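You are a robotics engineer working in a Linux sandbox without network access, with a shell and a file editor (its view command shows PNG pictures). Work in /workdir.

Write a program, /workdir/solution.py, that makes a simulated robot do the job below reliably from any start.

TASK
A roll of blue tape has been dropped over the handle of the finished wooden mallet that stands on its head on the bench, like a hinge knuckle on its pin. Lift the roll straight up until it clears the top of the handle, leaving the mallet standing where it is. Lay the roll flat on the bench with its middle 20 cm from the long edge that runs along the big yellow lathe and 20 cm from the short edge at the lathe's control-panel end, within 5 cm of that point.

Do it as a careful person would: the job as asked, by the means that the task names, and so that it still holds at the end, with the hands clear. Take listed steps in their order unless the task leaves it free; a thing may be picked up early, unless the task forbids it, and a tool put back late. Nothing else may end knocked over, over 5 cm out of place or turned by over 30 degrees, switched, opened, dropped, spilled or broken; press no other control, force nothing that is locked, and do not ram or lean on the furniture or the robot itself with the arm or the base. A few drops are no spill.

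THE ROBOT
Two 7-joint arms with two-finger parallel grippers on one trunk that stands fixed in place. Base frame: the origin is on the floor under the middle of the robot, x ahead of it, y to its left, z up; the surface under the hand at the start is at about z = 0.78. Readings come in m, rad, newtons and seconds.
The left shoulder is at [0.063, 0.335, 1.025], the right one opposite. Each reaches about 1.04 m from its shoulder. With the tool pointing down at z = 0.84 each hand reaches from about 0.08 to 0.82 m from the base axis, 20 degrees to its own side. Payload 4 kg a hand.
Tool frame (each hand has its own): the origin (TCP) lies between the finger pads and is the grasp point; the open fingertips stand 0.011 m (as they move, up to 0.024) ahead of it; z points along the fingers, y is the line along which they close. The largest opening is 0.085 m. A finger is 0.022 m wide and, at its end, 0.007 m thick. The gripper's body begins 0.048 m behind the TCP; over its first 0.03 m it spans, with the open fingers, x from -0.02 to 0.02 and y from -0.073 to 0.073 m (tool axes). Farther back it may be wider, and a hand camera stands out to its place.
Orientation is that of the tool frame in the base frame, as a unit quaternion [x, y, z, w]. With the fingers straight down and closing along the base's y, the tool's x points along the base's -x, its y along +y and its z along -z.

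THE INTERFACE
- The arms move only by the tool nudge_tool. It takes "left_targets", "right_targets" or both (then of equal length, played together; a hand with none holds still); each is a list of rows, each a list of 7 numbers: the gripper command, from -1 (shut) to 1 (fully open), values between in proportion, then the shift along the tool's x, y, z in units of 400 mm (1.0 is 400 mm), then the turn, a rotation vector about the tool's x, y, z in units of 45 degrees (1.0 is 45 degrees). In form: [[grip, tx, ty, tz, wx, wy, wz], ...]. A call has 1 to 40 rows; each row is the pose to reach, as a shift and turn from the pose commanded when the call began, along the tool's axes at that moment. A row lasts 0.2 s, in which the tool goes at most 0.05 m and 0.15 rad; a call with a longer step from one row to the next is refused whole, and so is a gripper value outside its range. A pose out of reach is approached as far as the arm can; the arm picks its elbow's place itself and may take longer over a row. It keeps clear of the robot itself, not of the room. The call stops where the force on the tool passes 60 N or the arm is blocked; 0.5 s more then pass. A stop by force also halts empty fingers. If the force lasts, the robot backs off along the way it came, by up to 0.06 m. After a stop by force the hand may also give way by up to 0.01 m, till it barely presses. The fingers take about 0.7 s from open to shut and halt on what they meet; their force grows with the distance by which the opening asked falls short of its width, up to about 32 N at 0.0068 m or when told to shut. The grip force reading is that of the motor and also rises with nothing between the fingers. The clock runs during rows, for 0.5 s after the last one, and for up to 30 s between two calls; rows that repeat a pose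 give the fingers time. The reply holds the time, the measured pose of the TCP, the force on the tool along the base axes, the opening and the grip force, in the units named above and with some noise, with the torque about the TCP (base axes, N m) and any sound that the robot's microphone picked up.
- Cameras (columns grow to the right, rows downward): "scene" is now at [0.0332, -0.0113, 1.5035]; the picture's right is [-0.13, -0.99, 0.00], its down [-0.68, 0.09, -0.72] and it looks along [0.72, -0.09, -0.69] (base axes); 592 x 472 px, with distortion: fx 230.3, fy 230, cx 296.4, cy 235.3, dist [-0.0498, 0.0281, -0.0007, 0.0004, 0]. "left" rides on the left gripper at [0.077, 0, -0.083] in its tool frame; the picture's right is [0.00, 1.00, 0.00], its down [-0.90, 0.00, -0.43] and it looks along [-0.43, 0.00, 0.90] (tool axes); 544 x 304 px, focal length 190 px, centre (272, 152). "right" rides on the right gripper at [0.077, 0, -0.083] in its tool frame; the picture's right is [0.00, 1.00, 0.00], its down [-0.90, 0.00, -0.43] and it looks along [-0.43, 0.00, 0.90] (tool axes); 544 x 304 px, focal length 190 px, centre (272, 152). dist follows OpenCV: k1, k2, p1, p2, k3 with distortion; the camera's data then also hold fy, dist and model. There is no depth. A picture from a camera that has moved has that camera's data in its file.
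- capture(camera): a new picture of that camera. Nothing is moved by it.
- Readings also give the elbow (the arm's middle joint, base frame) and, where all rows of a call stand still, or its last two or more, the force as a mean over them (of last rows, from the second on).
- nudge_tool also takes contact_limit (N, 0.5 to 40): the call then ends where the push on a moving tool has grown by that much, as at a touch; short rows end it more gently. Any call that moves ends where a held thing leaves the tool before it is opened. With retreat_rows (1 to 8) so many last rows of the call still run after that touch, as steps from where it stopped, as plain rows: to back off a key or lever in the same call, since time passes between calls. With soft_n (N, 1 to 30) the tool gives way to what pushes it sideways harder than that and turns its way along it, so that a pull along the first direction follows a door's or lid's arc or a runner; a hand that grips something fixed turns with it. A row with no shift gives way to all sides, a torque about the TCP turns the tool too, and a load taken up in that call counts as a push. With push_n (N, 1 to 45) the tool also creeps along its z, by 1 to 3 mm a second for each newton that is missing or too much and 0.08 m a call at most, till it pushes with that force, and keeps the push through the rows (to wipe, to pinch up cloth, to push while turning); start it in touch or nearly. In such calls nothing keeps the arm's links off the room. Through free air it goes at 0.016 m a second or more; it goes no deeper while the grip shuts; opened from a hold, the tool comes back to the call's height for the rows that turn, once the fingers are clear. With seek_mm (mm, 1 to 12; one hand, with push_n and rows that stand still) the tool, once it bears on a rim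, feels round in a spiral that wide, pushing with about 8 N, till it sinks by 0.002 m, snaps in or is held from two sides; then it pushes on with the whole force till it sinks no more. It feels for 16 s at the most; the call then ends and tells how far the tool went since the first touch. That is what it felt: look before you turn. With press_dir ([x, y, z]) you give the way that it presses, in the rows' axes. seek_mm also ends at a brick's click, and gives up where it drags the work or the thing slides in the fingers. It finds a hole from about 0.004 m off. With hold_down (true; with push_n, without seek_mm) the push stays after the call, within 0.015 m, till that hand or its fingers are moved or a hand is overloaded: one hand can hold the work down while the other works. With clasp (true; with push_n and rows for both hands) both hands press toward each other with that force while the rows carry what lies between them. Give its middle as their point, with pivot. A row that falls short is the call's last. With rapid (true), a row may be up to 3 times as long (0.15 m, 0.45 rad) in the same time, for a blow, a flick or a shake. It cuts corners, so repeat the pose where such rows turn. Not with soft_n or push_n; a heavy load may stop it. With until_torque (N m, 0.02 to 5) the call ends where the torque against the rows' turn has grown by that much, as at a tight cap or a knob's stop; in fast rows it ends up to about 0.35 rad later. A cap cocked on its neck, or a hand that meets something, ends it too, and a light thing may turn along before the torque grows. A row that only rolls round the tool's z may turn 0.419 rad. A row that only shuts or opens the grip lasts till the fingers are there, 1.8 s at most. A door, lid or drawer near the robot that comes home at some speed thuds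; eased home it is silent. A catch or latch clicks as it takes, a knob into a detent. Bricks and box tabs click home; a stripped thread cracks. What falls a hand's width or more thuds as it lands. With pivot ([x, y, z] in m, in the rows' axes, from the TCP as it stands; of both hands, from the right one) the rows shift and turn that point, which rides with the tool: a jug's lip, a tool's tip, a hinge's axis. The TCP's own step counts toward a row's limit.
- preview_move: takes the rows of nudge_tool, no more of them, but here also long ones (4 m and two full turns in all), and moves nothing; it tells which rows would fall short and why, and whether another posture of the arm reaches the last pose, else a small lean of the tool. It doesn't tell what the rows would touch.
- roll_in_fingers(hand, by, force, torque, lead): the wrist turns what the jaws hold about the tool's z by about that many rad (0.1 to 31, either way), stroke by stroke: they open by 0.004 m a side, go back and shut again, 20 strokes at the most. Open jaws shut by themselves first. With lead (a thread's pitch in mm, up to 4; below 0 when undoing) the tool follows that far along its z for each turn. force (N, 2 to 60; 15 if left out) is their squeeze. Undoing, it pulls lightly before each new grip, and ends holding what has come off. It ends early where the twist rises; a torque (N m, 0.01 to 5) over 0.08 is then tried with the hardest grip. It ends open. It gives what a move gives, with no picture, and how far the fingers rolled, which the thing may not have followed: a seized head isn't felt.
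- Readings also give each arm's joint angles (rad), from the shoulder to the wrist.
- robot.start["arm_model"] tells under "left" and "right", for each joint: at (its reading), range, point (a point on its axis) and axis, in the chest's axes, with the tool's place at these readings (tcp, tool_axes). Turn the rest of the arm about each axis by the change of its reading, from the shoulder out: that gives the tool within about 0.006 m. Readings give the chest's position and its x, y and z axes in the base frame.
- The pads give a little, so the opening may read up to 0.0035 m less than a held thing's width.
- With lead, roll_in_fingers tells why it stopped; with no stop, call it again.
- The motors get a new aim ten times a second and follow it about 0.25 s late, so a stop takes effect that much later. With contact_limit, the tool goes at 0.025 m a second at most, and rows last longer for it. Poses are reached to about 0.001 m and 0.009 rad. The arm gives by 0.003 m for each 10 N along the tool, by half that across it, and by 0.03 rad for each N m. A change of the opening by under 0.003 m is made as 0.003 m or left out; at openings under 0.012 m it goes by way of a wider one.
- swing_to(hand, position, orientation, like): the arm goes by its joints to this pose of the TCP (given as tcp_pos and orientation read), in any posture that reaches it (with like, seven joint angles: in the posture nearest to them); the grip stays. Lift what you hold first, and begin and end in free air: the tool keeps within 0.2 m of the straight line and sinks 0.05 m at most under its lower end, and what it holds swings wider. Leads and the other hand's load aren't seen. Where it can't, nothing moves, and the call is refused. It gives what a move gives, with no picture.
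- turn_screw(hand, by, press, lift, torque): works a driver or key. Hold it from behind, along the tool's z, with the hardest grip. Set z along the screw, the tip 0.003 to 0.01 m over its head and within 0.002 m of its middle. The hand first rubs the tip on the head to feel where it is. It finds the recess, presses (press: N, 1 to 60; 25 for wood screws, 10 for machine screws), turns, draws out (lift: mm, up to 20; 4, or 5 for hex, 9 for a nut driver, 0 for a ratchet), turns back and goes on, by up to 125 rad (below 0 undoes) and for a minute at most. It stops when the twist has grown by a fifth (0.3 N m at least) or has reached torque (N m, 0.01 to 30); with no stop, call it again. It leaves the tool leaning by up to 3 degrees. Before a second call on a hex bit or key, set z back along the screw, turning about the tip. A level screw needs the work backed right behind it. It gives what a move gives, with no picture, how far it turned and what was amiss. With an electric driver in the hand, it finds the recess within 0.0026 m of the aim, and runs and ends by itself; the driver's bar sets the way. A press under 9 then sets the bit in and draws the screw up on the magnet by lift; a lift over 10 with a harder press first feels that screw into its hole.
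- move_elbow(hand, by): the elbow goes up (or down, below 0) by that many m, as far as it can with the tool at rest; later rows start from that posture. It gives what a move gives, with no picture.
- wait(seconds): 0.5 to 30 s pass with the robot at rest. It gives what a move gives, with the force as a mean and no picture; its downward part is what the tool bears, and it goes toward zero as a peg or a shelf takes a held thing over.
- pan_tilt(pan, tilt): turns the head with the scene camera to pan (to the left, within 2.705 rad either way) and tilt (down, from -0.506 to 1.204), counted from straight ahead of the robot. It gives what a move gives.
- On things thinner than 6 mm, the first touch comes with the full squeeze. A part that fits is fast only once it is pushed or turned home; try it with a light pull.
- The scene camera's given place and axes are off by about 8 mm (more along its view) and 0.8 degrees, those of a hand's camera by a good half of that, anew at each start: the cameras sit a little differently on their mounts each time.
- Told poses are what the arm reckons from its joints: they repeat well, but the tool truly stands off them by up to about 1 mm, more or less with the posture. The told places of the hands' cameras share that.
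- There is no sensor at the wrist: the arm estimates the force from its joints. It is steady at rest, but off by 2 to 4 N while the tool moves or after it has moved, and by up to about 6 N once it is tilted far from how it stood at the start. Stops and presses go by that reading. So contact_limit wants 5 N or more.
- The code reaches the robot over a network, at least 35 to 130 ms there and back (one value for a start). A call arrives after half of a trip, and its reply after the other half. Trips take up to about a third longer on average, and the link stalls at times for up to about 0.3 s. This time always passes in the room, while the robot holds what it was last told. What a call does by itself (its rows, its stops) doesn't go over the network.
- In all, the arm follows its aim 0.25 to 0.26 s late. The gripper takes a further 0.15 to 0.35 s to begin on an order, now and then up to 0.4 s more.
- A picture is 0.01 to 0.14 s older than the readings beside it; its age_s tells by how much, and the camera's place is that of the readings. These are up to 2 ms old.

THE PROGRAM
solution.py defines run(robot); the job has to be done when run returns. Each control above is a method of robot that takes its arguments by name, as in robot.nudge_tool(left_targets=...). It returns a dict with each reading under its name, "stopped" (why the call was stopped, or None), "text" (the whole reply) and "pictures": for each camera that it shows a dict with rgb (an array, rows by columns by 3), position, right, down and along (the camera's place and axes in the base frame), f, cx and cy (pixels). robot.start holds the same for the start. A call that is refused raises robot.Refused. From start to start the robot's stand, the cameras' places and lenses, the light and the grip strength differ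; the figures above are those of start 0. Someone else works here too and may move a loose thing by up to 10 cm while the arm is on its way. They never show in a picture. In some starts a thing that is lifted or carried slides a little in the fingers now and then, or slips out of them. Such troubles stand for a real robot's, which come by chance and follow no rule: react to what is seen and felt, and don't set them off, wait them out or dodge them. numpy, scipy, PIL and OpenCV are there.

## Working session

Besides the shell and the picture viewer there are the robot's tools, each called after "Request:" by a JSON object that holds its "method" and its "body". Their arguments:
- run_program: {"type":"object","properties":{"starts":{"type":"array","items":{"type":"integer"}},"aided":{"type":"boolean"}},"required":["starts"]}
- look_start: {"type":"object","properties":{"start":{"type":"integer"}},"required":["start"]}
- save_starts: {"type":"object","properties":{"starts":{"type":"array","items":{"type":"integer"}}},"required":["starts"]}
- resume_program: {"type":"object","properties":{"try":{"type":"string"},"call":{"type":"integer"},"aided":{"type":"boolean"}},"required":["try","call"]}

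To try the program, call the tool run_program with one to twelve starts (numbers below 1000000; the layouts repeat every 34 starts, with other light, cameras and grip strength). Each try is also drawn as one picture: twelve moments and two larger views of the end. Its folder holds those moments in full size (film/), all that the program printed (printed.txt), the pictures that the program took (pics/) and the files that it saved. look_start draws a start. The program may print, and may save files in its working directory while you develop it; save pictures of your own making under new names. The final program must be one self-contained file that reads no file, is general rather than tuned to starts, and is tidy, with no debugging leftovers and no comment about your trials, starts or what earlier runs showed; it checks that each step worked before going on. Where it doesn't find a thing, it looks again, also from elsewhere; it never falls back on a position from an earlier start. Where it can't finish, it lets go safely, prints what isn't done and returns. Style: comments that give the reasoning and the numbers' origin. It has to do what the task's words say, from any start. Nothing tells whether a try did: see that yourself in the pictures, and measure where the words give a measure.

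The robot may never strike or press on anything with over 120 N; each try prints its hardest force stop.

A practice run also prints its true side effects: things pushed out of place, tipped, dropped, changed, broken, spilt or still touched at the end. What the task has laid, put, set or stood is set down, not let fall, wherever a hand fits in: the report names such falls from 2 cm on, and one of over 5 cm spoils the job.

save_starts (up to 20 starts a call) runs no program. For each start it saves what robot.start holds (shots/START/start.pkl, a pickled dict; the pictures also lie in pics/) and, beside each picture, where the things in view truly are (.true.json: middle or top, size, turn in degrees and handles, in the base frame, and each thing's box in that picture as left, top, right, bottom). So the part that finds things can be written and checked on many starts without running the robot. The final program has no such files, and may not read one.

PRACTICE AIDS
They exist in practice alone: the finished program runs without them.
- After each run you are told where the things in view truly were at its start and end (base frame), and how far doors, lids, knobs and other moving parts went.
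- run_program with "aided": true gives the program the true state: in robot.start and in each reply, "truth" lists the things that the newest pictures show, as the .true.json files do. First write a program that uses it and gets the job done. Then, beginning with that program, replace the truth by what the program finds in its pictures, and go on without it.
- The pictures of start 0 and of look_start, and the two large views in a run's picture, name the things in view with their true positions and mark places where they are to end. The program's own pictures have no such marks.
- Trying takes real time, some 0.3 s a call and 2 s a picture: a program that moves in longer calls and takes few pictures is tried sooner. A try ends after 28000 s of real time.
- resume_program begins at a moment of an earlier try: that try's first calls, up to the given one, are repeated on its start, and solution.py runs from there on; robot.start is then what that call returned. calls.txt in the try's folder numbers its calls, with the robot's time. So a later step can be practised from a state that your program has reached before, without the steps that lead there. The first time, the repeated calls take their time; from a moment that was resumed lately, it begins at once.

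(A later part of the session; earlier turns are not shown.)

Request:
{"method": "run_program", "body": {"starts": [400,401,402,403,404,405,406,407,408,409,410,411]}}

```text
start 400: the program ran to its end; ended at 53 s after 37 calls; force stops 0; side effects: none; picture: runs/028_start400/film.png
truly, at the start (base frame, m): masking tape middle [0.53, -0.02, 0.91], turned -90.0 degrees; turning bench top [0.71, -0.395, 0.78], turned -90.0 degrees; finished carving mallet middle [0.53, -0.02, 0.92], turned -90.0 degrees
truly, at the end (base frame, m): masking tape middle [0.741, 0.029, 0.792], turned -91.0 degrees; turning bench top [0.71, -0.395, 0.78], turned -90.0 degrees; finished carving mallet middle [0.53, -0.02, 0.92], turned -90.0 degrees; tool rest lock lever middle [0.984, -0.05, 0.981], turned to 0.0 degrees (shut 0.0, open 90.0); tool rest middle [1.056, -0.047, 1.098], turned to 0.0 degrees (shut -25.0, open 25.0); tool rest post middle [1.043, -0.05, 0.993], slid to -0.0 (shut -0.024, open 0.025); direction knob middle [1.018, 0.292, 1.187], turned to -30.0 degrees (shut -30.0, open 30.0); stop button middle [1.034, 0.282, 1.085], slid to -0.0 (shut 0.0, open 0.004); coarse sanding block middle [0.53, -0.49, 0.795], turned -94.0 degrees; banjo lock lever middle [0.973, -0.14, 0.895], turned to -0.0 degrees (shut 0.0, open 50.0)
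truly, parts that move: tool rest lock lever turns from 0 (shut) to 90 (open) degrees: 0 at the start, 0 to 0 on the way, 0 at the end; tool rest turns from -25 (shut) to 25 (open) degrees: 0 at the start, 0 to 0 on the way, 0 at the end; tool rest post slides from -24 (shut) to 25 (open) mm: -0 at the start, -0 to -0 on the way, -0 at the end; direction knob turns from -30 (shut) to 30 (open) degrees: -30 at the start, -30 to -30 on the way, -30 at the end; stop button slides from 0 (shut) to 4 (open) mm: -0 at the start, -0 to -0 on the way, -0 at the end; banjo lock lever turns from 0 (shut) to 50 (open) degrees: -0 at the start, -0 to -0 on the way, -0 at the end; start button slides from 0 (shut) to 4 (open) mm: -0 at the start, -0 to -0 on the way, -0 at the end; caliper leg turns from 0 (shut) to 45 (open) degrees: 0 at the start, 0 to 0 on the way, 0 at the end
The roll lies flat at its place.

start 401: the program ran to its end; ended at 56 s after 37 calls; force stops 0; side effects: none; picture: runs/028_start401/film.png
truly, at the start (base frame, m): masking tape middle [0.58, -0.02, 0.91], turned -90.0 degrees; turning bench top [0.76, -0.395, 0.78], turned -90.0 degrees; finished carving mallet middle [0.58, -0.02, 0.92], turned -90.0 degrees
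truly, at the end (base frame, m): masking tape middle [0.799, 0.035, 0.793], turned -96.0 degrees; turning bench top [0.76, -0.395, 0.78], turned -90.0 degrees; finished carving mallet middle [0.58, -0.02, 0.92], turned -90.0 degrees; tool rest lock lever middle [1.034, -0.05, 0.981], turned to 0.0 degrees (shut 0.0, open 90.0); tool rest middle [1.106, -0.047, 1.098], turned to 0.0 degrees (shut -25.0, open 25.0); tool rest post middle [1.093, -0.05, 0.993], slid to -0.0 (shut -0.024, open 0.025); direction knob middle [1.068, 0.292, 1.187], turned to -30.0 degrees (shut -30.0, open 30.0); stop button middle [1.084, 0.282, 1.085], slid to -0.0 (shut 0.0, open 0.004); banjo lock lever middle [1.023, -0.14, 0.895], turned to -0.0 degrees (shut 0.0, open 50.0)
truly, parts that move: tool rest lock lever turns from 0 (shut) to 90 (open) degrees: 0 at the start, 0 to 0 on the way, 0 at the end; tool rest turns from -25 (shut) to 25 (open) degrees: 0 at the start, 0 to 0 on the way, 0 at the end; tool rest post slides from -24 (shut) to 25 (open) mm: -0 at the start, -0 to -0 on the way, -0 at the end; direction knob turns from -30 (shut) to 30 (open) degrees: -30 at the start, -30 to -30 on the way, -30 at the end; stop button slides from 0 (shut) to 4 (open) mm: -0 at the start, -0 to -0 on the way, -0 at the end; banjo lock lever turns from 0 (shut) to 50 (open) degrees: -0 at the start, -0 to -0 on the way, -0 at the end; caliper leg turns from 0 (shut) to 45 (open) degrees: 0 at the start, 0 to 0 on the way, 0 at the end; left bench drawer slides from 0 (shut) to 340 (open) mm: 0 at the start, 0 to 0 on the way, 0 at the end
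The roll lies flat at its place.

start 402: the program ran to its end; ended at 55 s after 37 calls; force stops 0; side effects: none; picture: runs/028_start402/film.png
truly, at the start (base frame, m): masking tape middle [0.58, -0.02, 0.91], turned -90.0 degrees; turning bench top [0.76, -0.395, 0.78], turned -90.0 degrees; finished carving mallet middle [0.58, -0.02, 0.92], turned -90.0 degrees
truly, at the end (base frame, m): masking tape middle [0.795, 0.034, 0.793], turned -84.0 degrees; turning bench top [0.76, -0.395, 0.78], turned -90.0 degrees; finished carving mallet middle [0.58, -0.02, 0.92], turned -90.0 degrees; tool rest lock lever middle [1.034, -0.05, 0.981], turned to 0.0 degrees (shut 0.0, open 90.0); tool rest middle [1.106, -0.047, 1.098], turned to 0.0 degrees (shut -25.0, open 25.0); tool rest post middle [1.093, -0.05, 0.993], slid to -0.0 (shut -0.024, open 0.025); stop button middle [1.084, 0.282, 1.085], slid to -0.0 (shut 0.0, open 0.004); banjo lock lever middle [1.023, -0.14, 0.895], turned to -0.0 degrees (shut 0.0, open 50.0)
truly, parts that move: tool rest lock lever turns from 0 (shut) to 90 (open) degrees: 0 at the start, 0 to 0 on the way, 0 at the end; tool rest turns from -25 (shut) to 25 (open) degrees: 0 at the start, 0 to 0 on the way, 0 at the end; tool rest post slides from -24 (shut) to 25 (open) mm: -0 at the start, -0 to -0 on the way, -0 at the end; banjo lock lever turns from 0 (shut) to 50 (open) degrees: -0 at the start, -0 to -0 on the way, -0 at the end; caliper leg turns from 0 (shut) to 45 (open) degrees: 0 at the start, 0 to 0 on the way, 0 at the end; left bench drawer slides from 0 (shut) to 340 (open) mm: 0 at the start, 0 to 0 on the way, 0 at the end; tool rest banjo slides from -30 (shut) to 70 (open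) mm: -0 at the start, -0 to -0 on the way, -0 at the end; stop button slides from 0 (shut) to 4 (open) mm: -0 at the start, -0 to -0 on the way, -0 at the end
The roll lies flat at its place.

start 403: the program ran to its end; ended at 55 s after 37 calls; force stops 0; side effects: none; picture: runs/028_start403/film.png
truly, at the start (base frame, m): masking tape middle [0.58, -0.02, 0.91], turned -90.0 degrees; turning bench top [0.76, -0.395, 0.78], turned -90.0 degrees; finished carving mallet middle [0.58, -0.02, 0.92], turned -90.0 degrees
truly, at the end (base frame, m): masking tape middle [0.794, 0.037, 0.793], turned -93.0 degrees; turning bench top [0.76, -0.395, 0.78], turned -90.0 degrees; finished carving mallet middle [0.58, -0.02, 0.92], turned -90.0 degrees; tool rest lock lever middle [1.034, -0.05, 0.981], turned to 0.0 degrees (shut 0.0, open 90.0); tool rest middle [1.106, -0.047, 1.098], turned to 0.0 degrees (shut -25.0, open 25.0); tool rest post middle [1.093, -0.05, 0.993], slid to -0.0 (shut -0.024, open 0.025); direction knob middle [1.068, 0.292, 1.187], turned to -30.0 degrees (shut -30.0, open 30.0); stop button middle [1.084, 0.282, 1.085], slid to -0.0 (shut 0.0, open 0.004); banjo lock lever middle [1.023, -0.14, 0.895], turned to -0.0 degrees (shut 0.0, open 50.0)
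truly, parts that move: tool rest lock lever turns from 0 (shut) to 90 (open) degrees: 0 at the start, 0 to 0 on the way, 0 at the end; tool rest turns from -25 (shut) to 25 (open) degrees: 0 at the start, 0 to 0 on the way, 0 at the end; tool rest post slides from -24 (shut) to 25 (open) mm: -0 at the start, -0 to -0 on the way, -0 at the end; banjo lock lever turns from 0 (shut) to 50 (open) degrees: -0 at the start, -0 to -0 on the way, -0 at the end; direction knob turns from -30 (shut) to 30 (open) degrees: -30 at the start, -30 to -30 on the way, -30 at the end; stop button slides from 0 (shut) to 4 (open) mm: -0 at the start, -0 to -0 on the way, -0 at the end; start button slides from 0 (shut) to 4 (open) mm: -0 at the start, -0 to -0 on the way, -0 at the end; caliper leg turns from 0 (shut) to 45 (open) degrees: 0 at the start, 0 to 0 on the way, 0 at the end
The roll lies flat at its place.

start 404: the program ran to its end; ended at 69 s after 54 calls; force stops 0; side effects: none; picture: runs/028_start404/film.png
truly, at the start (base frame, m): masking tape middle [0.58, -0.02, 0.91], turned -90.0 degrees; turning bench top [0.76, -0.395, 0.78], turned -90.0 degrees; finished carving mallet middle [0.58, -0.02, 0.92], turned -90.0 degrees
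truly, at the end (base frame, m): masking tape middle [0.798, 0.033, 0.793], turned -96.0 degrees; turning bench top [0.76, -0.395, 0.78], turned -90.0 degrees; finished carving mallet middle [0.58, -0.02, 0.92], turned -90.0 degrees; tool rest lock lever middle [1.034, -0.05, 0.981], turned to 0.0 degrees (shut 0.0, open 90.0); tool rest middle [1.106, -0.047, 1.098], turned to 0.0 degrees (shut -25.0, open 25.0); tool rest post middle [1.093, -0.05, 0.993], slid to -0.0 (shut -0.024, open 0.025); direction knob middle [1.068, 0.292, 1.187], turned to -30.0 degrees (shut -30.0, open 30.0); stop button middle [1.084, 0.282, 1.085], slid to -0.0 (shut 0.0, open 0.004); banjo lock lever middle [1.023, -0.14, 0.895], turned to -0.0 degrees (shut 0.0, open 50.0)
truly, parts that move: tool rest lock lever turns from 0 (shut) to 90 (open) degrees: 0 at the start, 0 to 0 on the way, 0 at the end; tool rest turns from -25 (shut) to 25 (open) degrees: 0 at the start, 0 to 0 on the way, 0 at the end; tool rest post slides from -24 (shut) to 25 (open) mm: -0 at the start, -0 to -0 on the way, -0 at the end; direction knob turns from -30 (shut) to 30 (open) degrees: -30 at the start, -30 to -30 on the way, -30 at the end; stop button slides from 0 (shut) to 4 (open) mm: -0 at the start, -0 to -0 on the way, -0 at the end; banjo lock lever turns from 0 (shut) to 50 (open) degrees: -0 at the start, -0 to -0 on the way, -0 at the end; caliper leg turns from 0 (shut) to 45 (open) degrees: 0 at the start, 0 to 0 on the way, 0 at the end; left bench drawer slides from 0 (shut) to 340 (open) mm: 0 at the start, 0 to 0 on the way, 0 at the end
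The roll lies flat at its place.

start 405: the program ran to its end; ended at 54 s after 37 calls; force stops 0; side effects: none; picture: runs/028_start405/film.png
truly, at the start (base frame, m): masking tape middle [0.58, -0.02, 0.91], turned -90.0 degrees; turning bench top [0.76, -0.395, 0.78], turned -90.0 degrees; finished carving mallet middle [0.58, -0.02, 0.92], turned -90.0 degrees
truly, at the end (base frame, m): masking tape middle [0.794, 0.026, 0.793], turned -92.0 degrees; turning bench top [0.76, -0.395, 0.78], turned -90.0 degrees; finished carving mallet middle [0.58, -0.02, 0.92], turned -90.0 degrees; tool rest lock lever middle [1.034, -0.05, 0.981], turned to 0.0 degrees (shut 0.0, open 90.0); tool rest middle [1.106, -0.047, 1.098], turned to 0.0 degrees (shut -25.0, open 25.0); tool rest post middle [1.093, -0.05, 0.993], slid to -0.0 (shut -0.024, open 0.025); banjo lock lever middle [1.023, -0.14, 0.895], turned to -0.0 degrees (shut 0.0, open 50.0); stop button middle [1.084, 0.282, 1.085], slid to -0.0 (shut 0.0, open 0.004)
truly, parts that move: tool rest lock lever turns from 0 (shut) to 90 (open) degrees: 0 at the start, 0 to 0 on the way, 0 at the end; tool rest turns from -25 (shut) to 25 (open) degrees: 0 at the start, 0 to 0 on the way, 0 at the end; tool rest post slides from -24 (shut) to 25 (open) mm: -0 at the start, -0 to -0 on the way, -0 at the end; direction knob turns from -30 (shut) to 30 (open) degrees: -30 at the start, -30 to -30 on the way, -30 at the end; stop button slides from 0 (shut) to 4 (open) mm: -0 at the start, -0 to -0 on the way, -0 at the end; banjo lock lever turns from 0 (shut) to 50 (open) degrees: -0 at the start, -0 to -0 on the way, -0 at the end; start button slides from 0 (shut) to 4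 (open) mm: -0 at the start, -0 to -0 on the way, -0 at the end; caliper leg turns from 0 (shut) to 45 (open) degrees: 0 at the start, 0 to 0 on the way, 0 at the end
The roll lies flat at its place.

start 406: the program ran to its end; ended at 55 s after 37 calls; force stops 0; side effects: none; picture: runs/028_start406/film.png
truly, at the start (base frame, m): masking tape middle [0.58, -0.02, 0.91], turned -90.0 degrees; turning bench top [0.76, -0.395, 0.78], turned -90.0 degrees; finished carving mallet middle [0.58, -0.02, 0.92], turned -90.0 degrees
truly, at the end (base frame, m): masking tape middle [0.796, 0.031, 0.792], turned -90.0 degrees; turning bench top [0.76, -0.395, 0.78], turned -90.0 degrees; finished carving mallet middle [0.58, -0.02, 0.92], turned -90.0 degrees; tool rest lock lever middle [1.034, -0.05, 0.981], turned to 0.0 degrees (shut 0.0, open 90.0); tool rest middle [1.106, -0.047, 1.098], turned to 0.0 degrees (shut -25.0, open 25.0); tool rest post middle [1.093, -0.05, 0.993], slid to -0.0 (shut -0.024, open 0.025); stop button middle [1.084, 0.282, 1.085], slid to -0.0 (shut 0.0, open 0.004); banjo lock lever middle [1.023, -0.14, 0.895], turned to -0.0 degrees (shut 0.0, open 50.0)
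truly, parts that move: tool rest lock lever turns from 0 (shut) to 90 (open) degrees: 0 at the start, 0 to 0 on the way, 0 at the end; tool rest turns from -25 (shut) to 25 (open) degrees: 0 at the start, 0 to 0 on the way, 0 at the end; tool rest post slides from -24 (shut) to 25 (open) mm: -0 at the start, -0 to -0 on the way, -0 at the end; direction knob turns from -30 (shut) to 30 (open) degrees: -30 at the start, -30 to -30 on the way, -30 at the end; banjo lock lever turns from 0 (shut) to 50 (open) degrees: -0 at the start, -0 to -0 on the way, -0 at the end; stop button slides from 0 (shut) to 4 (open) mm: -0 at the start, -0 to -0 on the way, -0 at the end; caliper leg turns from 0 (shut) to 45 (open) degrees: 0 at the start, 0 to 0 on the way, 0 at the end; left bench drawer slides from 0 (shut) to 340 (open) mm: 0 at the start, 0 to 0 on the way, 0 at the end
The roll lies flat at its place.

start 407: the program ran to its end; ended at 56 s after 37 calls; force stops 0; side effects: none; picture: runs/028_start407/film.png
truly, at the start (base frame, m): masking tape middle [0.58, -0.02, 0.91], turned -90.0 degrees; turning bench top [0.76, -0.395, 0.78], turned -90.0 degrees; finished carving mallet middle [0.58, -0.02, 0.92], turned -90.0 degrees
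truly, at the end (base frame, m): masking tape middle [0.807, 0.026, 0.793], turned -90.0 degrees; turning bench top [0.76, -0.395, 0.78], turned -90.0 degrees; finished carving mallet middle [0.58, -0.02, 0.92], turned -90.0 degrees; tool rest lock lever middle [1.034, -0.05, 0.981], turned to 0.0 degrees (shut 0.0, open 90.0); tool rest middle [1.106, -0.047, 1.098], turned to 0.0 degrees (shut -25.0, open 25.0); tool rest post middle [1.093, -0.05, 0.993], slid to -0.0 (shut -0.024, open 0.025); banjo lock lever middle [1.023, -0.14, 0.895], turned to -0.0 degrees (shut 0.0, open 50.0); stop button middle [1.084, 0.282, 1.085], slid to -0.0 (shut 0.0, open 0.004)
truly, parts that move: tool rest lock lever turns from 0 (shut) to 90 (open) degrees: 0 at the start, 0 to 0 on the way, 0 at the end; tool rest turns from -25 (shut) to 25 (open) degrees: 0 at the start, 0 to 0 on the way, 0 at the end; tool rest post slides from -24 (shut) to 25 (open) mm: -0 at the start, -0 to -0 on the way, -0 at the end; direction knob turns from -30 (shut) to 30 (open) degrees: -30 at the start, -30 to -30 on the way, -30 at the end; stop button slides from 0 (shut) to 4 (open) mm: -0 at the start, -0 to -0 on the way, -0 at the end; banjo lock lever turns from 0 (shut) to 50 (open) degrees: -0 at the start, -0 to -0 on the way, -0 at the end; start button slides from 0 (shut) to 4 (open) mm: -0 at the start, -0 to -0 on the way, -0 at the end; caliper leg turns from 0 (shut) to 45 (open) degrees: 0 at the start, 0 to 0 on the way, 0 at the end
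The roll lies flat at its place.

start 408: the program ran to its end; ended at 54 s after 37 calls; force stops 0; side effects: none; picture: runs/028_start408/film.png
truly, at the start (base frame, m): masking tape middle [0.53, -0.07, 0.91], turned -90.0 degrees; turning bench top [0.71, -0.445, 0.78], turned -90.0 degrees; finished carving mallet middle [0.53, -0.07, 0.92], turned -90.0 degrees
truly, at the end (base frame, m): masking tape middle [0.755, -0.022, 0.792], turned -90.0 degrees; turning bench top [0.71, -0.445, 0.78], turned -90.0 degrees; finished carving mallet middle [0.53, -0.07, 0.92], turned -90.0 degrees; tool rest lock lever middle [0.984, -0.1, 0.981], turned to -0.0 degrees (shut 0.0, open 90.0); tool rest middle [1.056, -0.097, 1.098], turned to -0.0 degrees (shut -25.0, open 25.0); tool rest post middle [1.043, -0.1, 0.993], slid to -0.0 (shut -0.024, open 0.025); direction knob middle [1.018, 0.242, 1.187], turned to -30.0 degrees (shut -30.0, open 30.0); stop button middle [1.034, 0.232, 1.085], slid to -0.0 (shut 0.0, open 0.004); banjo lock lever middle [0.973, -0.19, 0.895], turned to -0.0 degrees (shut 0.0, open 50.0); coarse sanding block middle [0.53, -0.54, 0.795], turned -94.0 degrees; start button middle [1.034, 0.285, 1.085], slid to -0.0 (shut 0.0, open 0.004); centre punch middle [0.517, -0.328, 0.786], turned -86.0 degrees
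truly, parts that move: tool rest lock lever turns from 0 (shut) to 90 (open) degrees: 0 at the start, 0 to 0 on the way, -0 at the end; tool rest turns from -25 (shut) to 25 (open) degrees: 0 at the start, 0 to 0 on the way, -0 at the end; tool rest post slides from -24 (shut) to 25 (open) mm: -0 at the start, -0 to -0 on the way, -0 at the end; direction knob turns from -30 (shut) to 30 (open) degrees: -30 at the start, -30 to -30 on the way, -30 at the end; stop button slides from 0 (shut) to 4 (open) mm: -0 at the start, -0 to -0 on the way, -0 at the end; banjo lock lever turns from 0 (shut) to 50 (open) degrees: -0 at the start, -0 to -0 on the way, -0 at the end; caliper leg turns from 0 (shut) to 45 (open) degrees: 0 at the start, 0 to 0 on the way, 0 at the end; left bench drawer slides from 0 (shut) to 340 (open) mm: 0 at the start, 0 to 0 on the way, 0 at the end
The roll lies flat at its place.

start 409: the program ran to its end; ended at 72 s after 54 calls; force stops 0; side effects: none; picture: runs/028_start409/film.png
truly, at the start (base frame, m): masking tape middle [0.58, -0.07, 0.91], turned -90.0 degrees; turning bench top [0.76, -0.445, 0.78], turned -90.0 degrees; finished carving mallet middle [0.58, -0.07, 0.92], turned -90.0 degrees; centre punch middle [0.567, -0.328, 0.786], turned -86.0 degrees
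truly, at the end (base frame, m): masking tape middle [0.794, -0.016, 0.793], turned -97.0 degrees; turning bench top [0.76, -0.445, 0.78], turned -90.0 degrees; finished carving mallet middle [0.58, -0.07, 0.92], turned -90.0 degrees; tool rest lock lever middle [1.034, -0.1, 0.981], turned to 0.0 degrees (shut 0.0, open 90.0); tool rest middle [1.106, -0.097, 1.098], turned to 0.0 degrees (shut -25.0, open 25.0); tool rest post middle [1.093, -0.1, 0.993], slid to -0.0 (shut -0.024, open 0.025); stop button middle [1.084, 0.232, 1.085], slid to -0.0 (shut 0.0, open 0.004); banjo lock lever middle [1.023, -0.19, 0.895], turned to -0.0 degrees (shut 0.0, open 50.0)
truly, parts that move: tool rest lock lever turns from 0 (shut) to 90 (open) degrees: 0 at the start, 0 to 0 on the way, 0 at the end; tool rest turns from -25 (shut) to 25 (open) degrees: 0 at the start, 0 to 0 on the way, 0 at the end; tool rest post slides from -24 (shut) to 25 (open) mm: -0 at the start, -0 to -0 on the way, -0 at the end; banjo lock lever turns from 0 (shut) to 50 (open) degrees: -0 at the start, -0 to -0 on the way, -0 at the end; caliper leg turns from 0 (shut) to 45 (open) degrees: 0 at the start, 0 to 0 on the way, 0 at the end; left bench drawer slides from 0 (shut) to 340 (open) mm: 0 at the start, 0 to 0 on the way, 0 at the end; tool rest banjo slides from -30 (shut) to 70 (open) mm: -0 at the start, -0 to -0 on the way, -0 at the end; stop button slides from 0 (shut) to 4 (open) mm: -0 at the start, -0 to -0 on the way, -0 at the end
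The roll lies flat at its place.

start 410: the program ran to its end; ended at 50 s after 37 calls; force stops 0; side effects: none; picture: runs/028_start410/film.png
truly, at the start (base frame, m): masking tape middle [0.53, -0.02, 0.91], turned -90.0 degrees; turning bench top [0.71, -0.395, 0.78], turned -90.0 degrees; finished carving mallet middle [0.53, -0.02, 0.92], turned -90.0 degrees
truly, at the end (base frame, m): masking tape middle [0.746, 0.026, 0.793], turned -92.0 degrees; turning bench top [0.71, -0.395, 0.78], turned -90.0 degrees; finished carving mallet middle [0.53, -0.021, 0.92], turned -90.0 degrees; tool rest lock lever middle [0.984, -0.05, 0.981], turned to 0.0 degrees (shut 0.0, open 90.0); tool rest middle [1.056, -0.047, 1.098], turned to 0.0 degrees (shut -25.0, open 25.0); tool rest post middle [1.043, -0.05, 0.993], slid to -0.0 (shut -0.024, open 0.025); direction knob middle [1.018, 0.292, 1.187], turned to -30.0 degrees (shut -30.0, open 30.0); banjo lock lever middle [0.973, -0.14, 0.895], turned to -0.0 degrees (shut 0.0, open 50.0); stop button middle [1.034, 0.282, 1.085], slid to -0.0 (shut 0.0, open 0.004); coarse sanding block middle [0.53, -0.49, 0.795], turned -94.0 degrees
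truly, parts that move: tool rest lock lever turns from 0 (shut) to 90 (open) degrees: 0 at the start, 0 to 0 on the way, 0 at the end; tool rest turns from -25 (shut) to 25 (open) degrees: 0 at the start, 0 to 0 on the way, 0 at the end; tool rest post slides from -24 (shut) to 25 (open) mm: -0 at the start, -0 to -0 on the way, -0 at the end; direction knob turns from -30 (shut) to 30 (open) degrees: -30 at the start, -30 to -30 on the way, -30 at the end; stop button slides from 0 (shut) to 4 (open) mm: -0 at the start, -0 to -0 on the way, -0 at the end; banjo lock lever turns from 0 (shut) to 50 (open) degrees: -0 at the start, -0 to -0 on the way, -0 at the end; start button slides from 0 (shut) to 4 (open) mm: -0 at the start, -0 to -0 on the way, -0 at the end; belt cover hand nut turns from 0 (shut) to 360 (open) degrees: 0 at the start, 0 to 0 on the way, 0 at the end
The roll lies flat at its place.

start 411: the program ran to its end; ended at 52 s after 37 calls; force stops 0; side effects: none; picture: runs/028_start411/film.png
truly, at the start (base frame, m): masking tape middle [0.58, -0.02, 0.91], turned -90.0 degrees; turning bench top [0.76, -0.395, 0.78], turned -90.0 degrees; finished carving mallet middle [0.58, -0.02, 0.92], turned -90.0 degrees
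truly, at the end (base frame, m): masking tape middle [0.79, 0.03, 0.792], turned -90.0 degrees; turning bench top [0.76, -0.395, 0.78], turned -90.0 degrees; finished carving mallet middle [0.58, -0.02, 0.92], turned -90.0 degrees; tool rest lock lever middle [1.034, -0.05, 0.981], turned to 0.0 degrees (shut 0.0, open 90.0); tool rest middle [1.106, -0.047, 1.098], turned to 0.0 degrees (shut -25.0, open 25.0); tool rest post middle [1.093, -0.05, 0.993], slid to -0.0 (shut -0.024, open 0.025); stop button middle [1.084, 0.282, 1.085], slid to -0.0 (shut 0.0, open 0.004); banjo lock lever middle [1.023, -0.14, 0.895], turned to -0.0 degrees (shut 0.0, open 50.0)
truly, parts that move: tool rest lock lever turns from 0 (shut) to 90 (open) degrees: 0 at the start, 0 to 0 on the way, 0 at the end; tool rest turns from -25 (shut) to 25 (open) degrees: 0 at the start, 0 to 0 on the way, 0 at the end; tool rest post slides from -24 (shut) to 25 (open) mm: -0 at the start, -0 to -0 on the way, -0 at the end; banjo lock lever turns from 0 (shut) to 50 (open) degrees: -0 at the start, -0 to -0 on the way, -0 at the end; caliper leg turns from 0 (shut) to 45 (open) degrees: 0 at the start, 0 to 0 on the way, 0 at the end; left bench drawer slides from 0 (shut) to 340 (open) mm: 0 at the start, 0 to 0 on the way, 0 at the end; tool rest banjo slides from -30 (shut) to 70 (open) mm: -0 at the start, -0 to -0 on the way, -0 at the end; stop button slides from 0 (shut) to 4 (open) mm: -0 at the start, -0 to -0 on the way, -0 at the end
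The roll lies flat at its place.
```

Request:
{"method": "run_program", "body": {"starts": [520,521,522,523,524,525,526,527,528,529,530,531]}}

```text
start 520: the program ran to its end; ended at 72 s after 54 calls; force stops 0; side effects: none; picture: runs/029_start520/film.png
truly, at the start (base frame, m): masking tape middle [0.53, -0.02, 0.91], turned -90.0 degrees; turning bench top [0.71, -0.395, 0.78], turned -90.0 degrees; finished carving mallet middle [0.53, -0.02, 0.92], turned -90.0 degrees
truly, at the end (base frame, m): masking tape middle [0.748, 0.026, 0.792], turned -89.0 degrees; turning bench top [0.71, -0.395, 0.78], turned -90.0 degrees; finished carving mallet middle [0.53, -0.021, 0.92], turned -90.0 degrees; tool rest lock lever middle [0.984, -0.05, 0.981], turned to 0.0 degrees (shut 0.0, open 90.0); tool rest middle [1.056, -0.047, 1.098], turned to -0.0 degrees (shut -25.0, open 25.0); tool rest post middle [1.043, -0.05, 0.993], slid to -0.0 (shut -0.024, open 0.025); direction knob middle [1.018, 0.292, 1.187], turned to -30.0 degrees (shut -30.0, open 30.0); stop button middle [1.034, 0.282, 1.085], slid to -0.0 (shut 0.0, open 0.004); banjo lock lever middle [0.973, -0.14, 0.895], turned to -0.0 degrees (shut 0.0, open 50.0); coarse sanding block middle [0.53, -0.49, 0.795], turned -94.0 degrees; start button middle [1.034, 0.335, 1.085], slid to -0.0 (shut 0.0, open 0.004)
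truly, parts that move: tool rest lock lever turns from 0 (shut) to 90 (open) degrees: 0 at the start, 0 to 0 on the way, 0 at the end; tool rest turns from -25 (shut) to 25 (open) degrees: 0 at the start, 0 to 0 on the way, -0 at the end; tool rest post slides from -24 (shut) to 25 (open) mm: -0 at the start, -0 to -0 on the way, -0 at the end; banjo lock lever turns from 0 (shut) to 50 (open) degrees: -0 at the start, -0 to -0 on the way, -0 at the end; caliper leg turns from 0 (shut) to 45 (open) degrees: 0 at the start, 0 to 0 on the way, 0 at the end; left bench drawer slides from 0 (shut) to 340 (open) mm: 0 at the start, 0 to 0 on the way, 0 at the end; tool rest banjo slides from -30 (shut) to 70 (open) mm: -0 at the start, -0 to -0 on the way, -0 at the end; direction knob turns from -30 (shut) to 30 (open) degrees: -30 at the start, -30 to -30 on the way, -30 at the end
The roll lies flat at its place.

start 521: the program ran to its end; ended at 55 s after 37 calls; force stops 0; side effects: none; picture: runs/029_start521/film.png
truly, at the start (base frame, m): masking tape middle [0.58, -0.02, 0.91], turned -90.0 degrees; turning bench top [0.76, -0.395, 0.78], turned -90.0 degrees; finished carving mallet middle [0.58, -0.02, 0.92], turned -90.0 degrees
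truly, at the end (base frame, m): masking tape middle [0.794, 0.035, 0.793], turned -94.0 degrees; turning bench top [0.76, -0.395, 0.78], turned -90.0 degrees; finished carving mallet middle [0.58, -0.02, 0.92], turned -90.0 degrees; tool rest lock lever middle [1.034, -0.05, 0.981], turned to 0.0 degrees (shut 0.0, open 90.0); tool rest middle [1.106, -0.047, 1.098], turned to 0.0 degrees (shut -25.0, open 25.0); tool rest post middle [1.093, -0.05, 0.993], slid to -0.0 (shut -0.024, open 0.025); stop button middle [1.084, 0.282, 1.085], slid to -0.0 (shut 0.0, open 0.004); banjo lock lever middle [1.023, -0.14, 0.895], turned to -0.0 degrees (shut 0.0, open 50.0)
truly, parts that move: tool rest lock lever turns from 0 (shut) to 90 (open) degrees: 0 at the start, 0 to 0 on the way, 0 at the end; tool rest turns from -25 (shut) to 25 (open) degrees: 0 at the start, 0 to 0 on the way, 0 at the end; tool rest post slides from -24 (shut) to 25 (open) mm: -0 at the start, -0 to -0 on the way, -0 at the end; direction knob turns from -30 (shut) to 30 (open) degrees: -30 at the start, -30 to -30 on the way, -30 at the end; stop button slides from 0 (shut) to 4 (open) mm: -0 at the start, -0 to -0 on the way, -0 at the end; banjo lock lever turns from 0 (shut) to 50 (open) degrees: -0 at the start, -0 to -0 on the way, -0 at the end; belt cover hand nut turns from 0 (shut) to 360 (open) degrees: 0 at the start, 0 to 0 on the way, 0 at the end; caliper leg turns from 0 (shut) to 45 (open) degrees: 0 at the start, 0 to 0 on the way, 0 at the end
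The roll lies flat at its place.

start 522: the program ran to its end; ended at 56 s after 37 calls; force stops 0; side effects: none; picture: runs/029_start522/film.png
truly, at the start (base frame, m): masking tape middle [0.53, -0.07, 0.91], turned -90.0 degrees; turning bench top [0.71, -0.445, 0.78], turned -90.0 degrees; finished carving mallet middle [0.53, -0.07, 0.92], turned -90.0 degrees
truly, at the end (base frame, m): masking tape middle [0.748, -0.016, 0.793], turned -93.0 degrees; turning bench top [0.71, -0.445, 0.78], turned -90.0 degrees; finished carving mallet middle [0.53, -0.071, 0.92], turned -90.0 degrees; tool rest lock lever middle [0.984, -0.1, 0.981], turned to 0.0 degrees (shut 0.0, open 90.0); tool rest middle [1.056, -0.097, 1.098], turned to 0.0 degrees (shut -25.0, open 25.0); tool rest post middle [1.043, -0.1, 0.993], slid to -0.0 (shut -0.024, open 0.025); direction knob middle [1.018, 0.242, 1.187], turned to -30.0 degrees (shut -30.0, open 30.0); stop button middle [1.034, 0.232, 1.085], slid to -0.0 (shut 0.0, open 0.004); banjo lock lever middle [0.973, -0.19, 0.895], turned to -0.0 degrees (shut 0.0, open 50.0); coarse sanding block middle [0.53, -0.54, 0.795], turned -94.0 degrees; centre punch middle [0.517, -0.328, 0.786], turned -86.0 degrees; start button middle [1.034, 0.285, 1.085], slid to -0.0 (shut 0.0, open 0.004)
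truly, parts that move: tool rest lock lever turns from 0 (shut) to 90 (open) degrees: 0 at the start, 0 to 0 on the way, 0 at the end; tool rest turns from -25 (shut) to 25 (open) degrees: 0 at the start, 0 to 0 on the way, 0 at the end; tool rest post slides from -24 (shut) to 25 (open) mm: -0 at the start, -0 to -0 on the way, -0 at the end; direction knob turns from -30 (shut) to 30 (open) degrees: -30 at the start, -30 to -30 on the way, -30 at the end; stop button slides from 0 (shut) to 4 (open) mm: -0 at the start, -0 to -0 on the way, -0 at the end; banjo lock lever turns from 0 (shut) to 50 (open) degrees: -0 at the start, -0 to -0 on the way, -0 at the end; caliper leg turns from 0 (shut) to 45 (open) degrees: 0 at the start, 0 to 0 on the way, 0 at the end; left bench drawer slides from 0 (shut) to 340 (open) mm: 0 at the start, 0 to 0 on the way, 0 at the end
The roll lies flat at its place.

start 523: the program ran to its end; ended at 69 s after 54 calls; force stops 0; side effects: none; picture: runs/029_start523/film.png
truly, at the start (base frame, m): masking tape middle [0.58, -0.07, 0.91], turned -90.0 degrees; turning bench top [0.76, -0.445, 0.78], turned -90.0 degrees; finished carving mallet middle [0.58, -0.07, 0.92], turned -90.0 degrees
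truly, at the end (base frame, m): masking tape middle [0.806, -0.018, 0.793], turned -101.0 degrees; turning bench top [0.76, -0.445, 0.78], turned -90.0 degrees; finished carving mallet middle [0.58, -0.07, 0.92], turned -90.0 degrees; tool rest lock lever middle [1.034, -0.1, 0.981], turned to 0.0 degrees (shut 0.0, open 90.0); tool rest middle [1.106, -0.097, 1.098], turned to 0.0 degrees (shut -25.0, open 25.0); tool rest post middle [1.093, -0.1, 0.993], slid to -0.0 (shut -0.024, open 0.025); stop button middle [1.084, 0.232, 1.085], slid to -0.0 (shut 0.0, open 0.004); banjo lock lever middle [1.023, -0.19, 0.895], turned to -0.0 degrees (shut 0.0, open 50.0); start button middle [1.084, 0.285, 1.085], slid to -0.0 (shut 0.0, open 0.004)
truly, parts that move: tool rest lock lever turns from 0 (shut) to 90 (open) degrees: 0 at the start, 0 to 0 on the way, 0 at the end; tool rest turns from -25 (shut) to 25 (open) degrees: 0 at the start, 0 to 0 on the way, 0 at the end; tool rest post slides from -24 (shut) to 25 (open) mm: -0 at the start, -0 to -0 on the way, -0 at the end; direction knob turns from -30 (shut) to 30 (open) degrees: -30 at the start, -30 to -30 on the way, -30 at the end; stop button slides from 0 (shut) to 4 (open) mm: -0 at the start, -0 to -0 on the way, -0 at the end; banjo lock lever turns from 0 (shut) to 50 (open) degrees: -0 at the start, -0 to -0 on the way, -0 at the end; start button slides from 0 (shut) to 4 (open) mm: -0 at the start, -0 to -0 on the way, -0 at the end; caliper leg turns from 0 (shut) to 45 (open) degrees: 0 at the start, 0 to 0 on the way, 0 at the end
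The roll lies flat at its place.

start 524: the program ran to its end; ended at 55 s after 37 calls; force stops 0; side effects: none; picture: runs/029_start524/film.png
truly, at the start (base frame, m): masking tape middle [0.53, -0.02, 0.91], turned -90.0 degrees; turning bench top [0.71, -0.395, 0.78], turned -90.0 degrees; finished carving mallet middle [0.53, -0.02, 0.92], turned -90.0 degrees
truly, at the end (base frame, m): masking tape middle [0.746, 0.033, 0.793], turned -94.0 degrees; turning bench top [0.71, -0.395, 0.78], turned -90.0 degrees; finished carving mallet middle [0.53, -0.02, 0.92], turned -90.0 degrees; tool rest lock lever middle [0.984, -0.05, 0.981], turned to 0.0 degrees (shut 0.0, open 90.0); tool rest middle [1.056, -0.047, 1.098], turned to 0.0 degrees (shut -25.0, open 25.0); tool rest post middle [1.043, -0.05, 0.993], slid to -0.0 (shut -0.024, open 0.025); stop button middle [1.034, 0.282, 1.085], slid to -0.0 (shut 0.0, open 0.004); banjo lock lever middle [0.973, -0.14, 0.895], turned to -0.0 degrees (shut 0.0, open 50.0); coarse sanding block middle [0.53, -0.49, 0.795], turned -94.0 degrees
truly, parts that move: tool rest lock lever turns from 0 (shut) to 90 (open) degrees: 0 at the start, 0 to 0 on the way, 0 at the end; tool rest turns from -25 (shut) to 25 (open) degrees: 0 at the start, 0 to 0 on the way, 0 at the end; tool rest post slides from -24 (shut) to 25 (open) mm: -0 at the start, -0 to -0 on the way, -0 at the end; banjo lock lever turns from 0 (shut) to 50 (open) degrees: -0 at the start, -0 to -0 on the way, -0 at the end; caliper leg turns from 0 (shut) to 45 (open) degrees: 0 at the start, 0 to 0 on the way, 0 at the end; left bench drawer slides from 0 (shut) to 340 (open) mm: 0 at the start, 0 to 0 on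 the way, 0 at the end; tool rest banjo slides from -30 (shut) to 70 (open) mm: -0 at the start, -0 to -0 on the way, -0 at the end; stop button slides from 0 (shut) to 4 (open) mm: -0 at the start, -0 to -0 on the way, -0 at the end
The roll lies flat at its place.

start 525: the program ran to its end; ended at 52 s after 37 calls; force stops 0; side effects: none; picture: runs/029_start525/film.png
truly, at the start (base frame, m): masking tape middle [0.58, -0.02, 0.91], turned -90.0 degrees; turning bench top [0.76, -0.395, 0.78], turned -90.0 degrees; finished carving mallet middle [0.58, -0.02, 0.92], turned -90.0 degrees
truly, at the end (base frame, m): masking tape middle [0.799, 0.026, 0.792], turned -90.0 degrees; turning bench top [0.76, -0.395, 0.78], turned -90.0 degrees; finished carving mallet middle [0.58, -0.02, 0.92], turned -90.0 degrees; tool rest lock lever middle [1.034, -0.05, 0.981], turned to 0.0 degrees (shut 0.0, open 90.0); tool rest middle [1.106, -0.047, 1.098], turned to 0.0 degrees (shut -25.0, open 25.0); tool rest post middle [1.093, -0.05, 0.993], slid to -0.0 (shut -0.024, open 0.025); stop button middle [1.084, 0.282, 1.085], slid to -0.0 (shut 0.0, open 0.004); banjo lock lever middle [1.023, -0.14, 0.895], turned to -0.0 degrees (shut 0.0, open 50.0)
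truly, parts that move: tool rest lock lever turns from 0 (shut) to 90 (open) degrees: 0 at the start, 0 to 0 on the way, 0 at the end; tool rest turns from -25 (shut) to 25 (open) degrees: 0 at the start, 0 to 0 on the way, 0 at the end; tool rest post slides from -24 (shut) to 25 (open) mm: -0 at the start, -0 to -0 on the way, -0 at the end; direction knob turns from -30 (shut) to 30 (open) degrees: -30 at the start, -30 to -30 on the way, -30 at the end; banjo lock lever turns from 0 (shut) to 50 (open) degrees: -0 at the start, -0 to -0 on the way, -0 at the end; stop button slides from 0 (shut) to 4 (open) mm: -0 at the start, -0 to -0 on the way, -0 at the end; caliper leg turns from 0 (shut) to 45 (open) degrees: 0 at the start, 0 to 0 on the way, 0 at the end; left bench drawer slides from 0 (shut) to 340 (open) mm: 0 at the start, 0 to 0 on the way, 0 at the end
The roll lies flat at its place.

start 526: the program ran to its end; ended at 84 s after 48 calls; force stops 0; side effects: none; picture: runs/029_start526/film.png
truly, at the start (base frame, m): masking tape middle [0.53, -0.07, 0.91], turned -90.0 degrees; turning bench top [0.71, -0.445, 0.78], turned -90.0 degrees; finished carving mallet middle [0.53, -0.07, 0.92], turned -90.0 degrees
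truly, at the end (base frame, m): masking tape middle [0.758, -0.013, 0.793], turned -128.0 degrees; turning bench top [0.71, -0.445, 0.78], turned -90.0 degrees; finished carving mallet middle [0.534, -0.072, 0.92], turned -94.0 degrees; tool rest lock lever middle [0.984, -0.1, 0.981], turned to 0.0 degrees (shut 0.0, open 90.0); tool rest middle [1.056, -0.097, 1.098], turned to 0.0 degrees (shut -25.0, open 25.0); tool rest post middle [1.043, -0.1, 0.993], slid to -0.0 (shut -0.024, open 0.025); direction knob middle [1.018, 0.242, 1.187], turned to -30.0 degrees (shut -30.0, open 30.0); stop button middle [1.034, 0.232, 1.085], slid to -0.0 (shut 0.0, open 0.004); banjo lock lever middle [0.973, -0.19, 0.895], turned to -0.0 degrees (shut 0.0, open 50.0); coarse sanding block middle [0.53, -0.54, 0.795], turned -94.0 degrees; start button middle [1.034, 0.285, 1.085], slid to -0.0 (shut 0.0, open 0.004); centre punch middle [0.517, -0.328, 0.786], turned -86.0 degrees
truly, parts that move: tool rest lock lever turns from 0 (shut) to 90 (open) degrees: 0 at the start, 0 to 0 on the way, 0 at the end; tool rest turns from -25 (shut) to 25 (open) degrees: 0 at the start, 0 to 0 on the way, 0 at the end; tool rest post slides from -24 (shut) to 25 (open) mm: -0 at the start, -0 to -0 on the way, -0 at the end; direction knob turns from -30 (shut) to 30 (open) degrees: -30 at the start, -30 to -30 on the way, -30 at the end; stop button slides from 0 (shut) to 4 (open) mm: -0 at the start, -0 to -0 on the way, -0 at the end; banjo lock lever turns from 0 (shut) to 50 (open) degrees: -0 at the start, -0 to -0 on the way, -0 at the end; caliper leg turns from 0 (shut) to 45 (open) degrees: 0 at the start, 0 to 0 on the way, 0 at the end; left bench drawer slides from 0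 (shut) to 340 (open) mm: 0 at the start, 0 to 0 on the way, 0 at the end
The roll has slipped from the fingers; looking for it.
The roll lies flat at its place.

start 527: the program ran to its end; ended at 69 s after 54 calls; force stops 0; side effects: none; picture: runs/029_start527/film.png
truly, at the start (base frame, m): masking tape middle [0.58, -0.07, 0.91], turned -90.0 degrees; turning bench top [0.76, -0.445, 0.78], turned -90.0 degrees; finished carving mallet middle [0.58, -0.07, 0.92], turned -90.0 degrees
truly, at the end (base frame, m): masking tape middle [0.797, -0.024, 0.792], turned -93.0 degrees; turning bench top [0.76, -0.445, 0.78], turned -90.0 degrees; finished carving mallet middle [0.58, -0.07, 0.92], turned -90.0 degrees; tool rest lock lever middle [1.034, -0.1, 0.981], turned to 0.0 degrees (shut 0.0, open 90.0); tool rest middle [1.106, -0.097, 1.098], turned to 0.0 degrees (shut -25.0, open 25.0); tool rest post middle [1.093, -0.1, 0.993], slid to -0.0 (shut -0.024, open 0.025); stop button middle [1.084, 0.232, 1.085], slid to -0.0 (shut 0.0, open 0.004); banjo lock lever middle [1.023, -0.19, 0.895], turned to -0.0 degrees (shut 0.0, open 50.0)
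truly, parts that move: tool rest lock lever turns from 0 (shut) to 90 (open) degrees: 0 at the start, 0 to 0 on the way, 0 at the end; tool rest turns from -25 (shut) to 25 (open) degrees: 0 at the start, 0 to 0 on the way, 0 at the end; tool rest post slides from -24 (shut) to 25 (open) mm: -0 at the start, -0 to -0 on the way, -0 at the end; direction knob turns from -30 (shut) to 30 (open) degrees: -30 at the start, -30 to -30 on the way, -30 at the end; stop button slides from 0 (shut) to 4 (open) mm: -0 at the start, -0 to -0 on the way, -0 at the end; banjo lock lever turns from 0 (shut) to 50 (open) degrees: -0 at the start, -0 to -0 on the way, -0 at the end; caliper leg turns from 0 (shut) to 45 (open) degrees: 0 at the start, 0 to 0 on the way, 0 at the end; left bench drawer slides from 0 (shut) to 340 (open) mm: 0 at the start, 0 to 0 on the way, 0 at the end
The roll lies flat at its place.

start 528: the program ran to its end; ended at 53 s after 37 calls; force stops 0; side effects: none; picture: runs/029_start528/film.png
truly, at the start (base frame, m): masking tape middle [0.53, -0.02, 0.91], turned -90.0 degrees; turning bench top [0.71, -0.395, 0.78], turned -90.0 degrees; finished carving mallet middle [0.53, -0.02, 0.92], turned -90.0 degrees
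truly, at the end (base frame, m): masking tape middle [0.746, 0.03, 0.793], turned -93.0 degrees; turning bench top [0.71, -0.395, 0.78], turned -90.0 degrees; finished carving mallet middle [0.53, -0.02, 0.92], turned -90.0 degrees; tool rest lock lever middle [0.984, -0.05, 0.981], turned to 0.0 degrees (shut 0.0, open 90.0); tool rest middle [1.056, -0.047, 1.098], turned to 0.0 degrees (shut -25.0, open 25.0); tool rest post middle [1.043, -0.05, 0.993], slid to -0.0 (shut -0.024, open 0.025); direction knob middle [1.018, 0.292, 1.187], turned to -30.0 degrees (shut -30.0, open 30.0); stop button middle [1.034, 0.282, 1.085], slid to -0.0 (shut 0.0, open 0.004); banjo lock lever middle [0.973, -0.14, 0.895], turned to -0.0 degrees (shut 0.0, open 50.0); coarse sanding block middle [0.53, -0.49, 0.795], turned -94.0 degrees
truly, parts that move: tool rest lock lever turns from 0 (shut) to 90 (open) degrees: 0 at the start, 0 to 0 on the way, 0 at the end; tool rest turns from -25 (shut) to 25 (open) degrees: 0 at the start, 0 to 0 on the way, 0 at the end; tool rest post slides from -24 (shut) to 25 (open) mm: -0 at the start, -0 to -0 on the way, -0 at the end; direction knob turns from -30 (shut) to 30 (open) degrees: -30 at the start, -30 to -30 on the way, -30 at the end; stop button slides from 0 (shut) to 4 (open) mm: -0 at the start, -0 to -0 on the way, -0 at the end; banjo lock lever turns from 0 (shut) to 50 (open) degrees: -0 at the start, -0 to -0 on the way, -0 at the end; caliper leg turns from 0 (shut) to 45 (open) degrees: 0 at the start, 0 to 0 on the way, 0 at the end; left bench drawer slides from 0 (shut) to 340 (open) mm: 0 at the start, 0 to 0 on the way, 0 at the end
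The roll lies flat at its place.

start 529: the program ran to its end; ended at 52 s after 37 calls; force stops 0; side effects: none; picture: runs/029_start529/film.png
truly, at the start (base frame, m): masking tape middle [0.58, -0.02, 0.91], turned -90.0 degrees; turning bench top [0.76, -0.395, 0.78], turned -90.0 degrees; finished carving mallet middle [0.58, -0.02, 0.92], turned -90.0 degrees
truly, at the end (base frame, m): masking tape middle [0.794, 0.027, 0.792], turned -91.0 degrees; turning bench top [0.76, -0.395, 0.78], turned -90.0 degrees; finished carving mallet middle [0.58, -0.02, 0.92], turned -90.0 degrees; tool rest lock lever middle [1.034, -0.05, 0.981], turned to 0.0 degrees (shut 0.0, open 90.0); tool rest middle [1.106, -0.047, 1.098], turned to 0.0 degrees (shut -25.0, open 25.0); tool rest post middle [1.093, -0.05, 0.993], slid to -0.0 (shut -0.024, open 0.025); direction knob middle [1.068, 0.292, 1.187], turned to -30.0 degrees (shut -30.0, open 30.0); banjo lock lever middle [1.023, -0.14, 0.895], turned to -0.0 degrees (shut 0.0, open 50.0); stop button middle [1.084, 0.282, 1.085], slid to -0.0 (shut 0.0, open 0.004)
truly, parts that move: tool rest lock lever turns from 0 (shut) to 90 (open) degrees: 0 at the start, 0 to 0 on the way, 0 at the end; tool rest turns from -25 (shut) to 25 (open) degrees: 0 at the start, 0 to 0 on the way, 0 at the end; tool rest post slides from -24 (shut) to 25 (open) mm: -0 at the start, -0 to -0 on the way, -0 at the end; direction knob turns from -30 (shut) to 30 (open) degrees: -30 at the start, -30 to -30 on the way, -30 at the end; stop button slides from 0 (shut) to 4 (open) mm: -0 at the start, -0 to -0 on the way, -0 at the end; banjo lock lever turns from 0 (shut) to 50 (open) degrees: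 -0 at the start, -0 to -0 on the way, -0 at the end; caliper leg turns from 0 (shut) to 45 (open) degrees: 0 at the start, 0 to 0 on the way, 0 at the end; left bench drawer slides from 0 (shut) to 340 (open) mm: 0 at the start, 0 to 0 on the way, 0 at the end
The roll lies flat at its place.

start 530: the program ran to its end; ended at 68 s after 54 calls; force stops 0; side effects: none; picture: runs/029_start530/film.png
truly, at the start (base frame, m): masking tape middle [0.58, -0.07, 0.91], turned -90.0 degrees; turning bench top [0.76, -0.445, 0.78], turned -90.0 degrees; finished carving mallet middle [0.58, -0.07, 0.92], turned -90.0 degrees
truly, at the end (base frame, m): masking tape middle [0.798, -0.022, 0.792], turned -89.0 degrees; turning bench top [0.76, -0.445, 0.78], turned -90.0 degrees; finished carving mallet middle [0.58, -0.07, 0.92], turned -90.0 degrees; tool rest lock lever middle [1.034, -0.1, 0.981], turned to 0.0 degrees (shut 0.0, open 90.0); tool rest middle [1.106, -0.097, 1.098], turned to 0.0 degrees (shut -25.0, open 25.0); tool rest post middle [1.093, -0.1, 0.993], slid to -0.0 (shut -0.024, open 0.025); stop button middle [1.084, 0.232, 1.085], slid to -0.0 (shut 0.0, open 0.004); banjo lock lever middle [1.023, -0.19, 0.895], turned to -0.0 degrees (shut 0.0, open 50.0)
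truly, parts that move: tool rest lock lever turns from 0 (shut) to 90 (open) degrees: 0 at the start, 0 to 0 on the way, 0 at the end; tool rest turns from -25 (shut) to 25 (open) degrees: 0 at the start, 0 to 0 on the way, 0 at the end; tool rest post slides from -24 (shut) to 25 (open) mm: -0 at the start, -0 to -0 on the way, -0 at the end; banjo lock lever turns from 0 (shut) to 50 (open) degrees: -0 at the start, -0 to -0 on the way, -0 at the end; caliper leg turns from 0 (shut) to 45 (open) degrees: 0 at the start, 0 to 0 on the way, 0 at the end; left bench drawer slides from 0 (shut) to 340 (open) mm: 0 at the start, 0 to 0 on the way, 0 at the end; tool rest banjo slides from -30 (shut) to 70 (open) mm: -0 at the start, -0 to -0 on the way, -0 at the end; stop button slides from 0 (shut) to 4 (open) mm: -0 at the start, -0 to -0 on the way, -0 at the end
The roll lies flat at its place.

start 531: the program ran to its end; ended at 51 s after 37 calls; force stops 0; side effects: none; picture: runs/029_start531/film.png
truly, at the start (base frame, m): masking tape middle [0.53, -0.02, 0.91], turned -90.0 degrees; turning bench top [0.71, -0.395, 0.78], turned -90.0 degrees; finished carving mallet middle [0.53, -0.02, 0.92], turned -90.0 degrees
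truly, at the end (base frame, m): masking tape middle [0.747, 0.03, 0.793], turned -93.0 degrees; turning bench top [0.71, -0.395, 0.78], turned -90.0 degrees; finished carving mallet middle [0.53, -0.021, 0.92], turned -90.0 degrees; tool rest lock lever middle [0.984, -0.05, 0.981], turned to 0.0 degrees (shut 0.0, open 90.0); tool rest middle [1.056, -0.047, 1.098], turned to -0.0 degrees (shut -25.0, open 25.0); tool rest post middle [1.043, -0.05, 0.993], slid to -0.0 (shut -0.024, open 0.025); direction knob middle [1.018, 0.292, 1.187], turned to -30.0 degrees (shut -30.0, open 30.0); stop button middle [1.034, 0.282, 1.085], slid to -0.0 (shut 0.0, open 0.004); banjo lock lever middle [0.973, -0.14, 0.895], turned to -0.0 degrees (shut 0.0, open 50.0); coarse sanding block middle [0.53, -0.49, 0.795], turned -94.0 degrees
truly, parts that move: tool rest lock lever turns from 0 (shut) to 90 (open) degrees: 0 at the start, 0 to 0 on the way, 0 at the end; tool rest turns from -25 (shut) to 25 (open) degrees: 0 at the start, 0 to 0 on the way, -0 at the end; tool rest post slides from -24 (shut) to 25 (open) mm: -0 at the start, -0 to -0 on the way, -0 at the end; direction knob turns from -30 (shut) to 30 (open) degrees: -30 at the start, -30 to -30 on the way, -30 at the end; stop button slides from 0 (shut) to 4 (open) mm: -0 at the start, -0 to -0 on the way, -0 at the end; banjo lock lever turns from 0 (shut) to 50 (open) degrees: -0 at the start, -0 to -0 on the way, -0 at the end; caliper leg turns from 0 (shut) to 45 (open) degrees: 0 at the start, 0 to 0 on the way, 0 at the end; left bench drawer slides from 0 (shut) to 340 (open) mm: 0 at the start, 0 to 0 on the way, 0 at the end
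The roll lies flat at its place.
```

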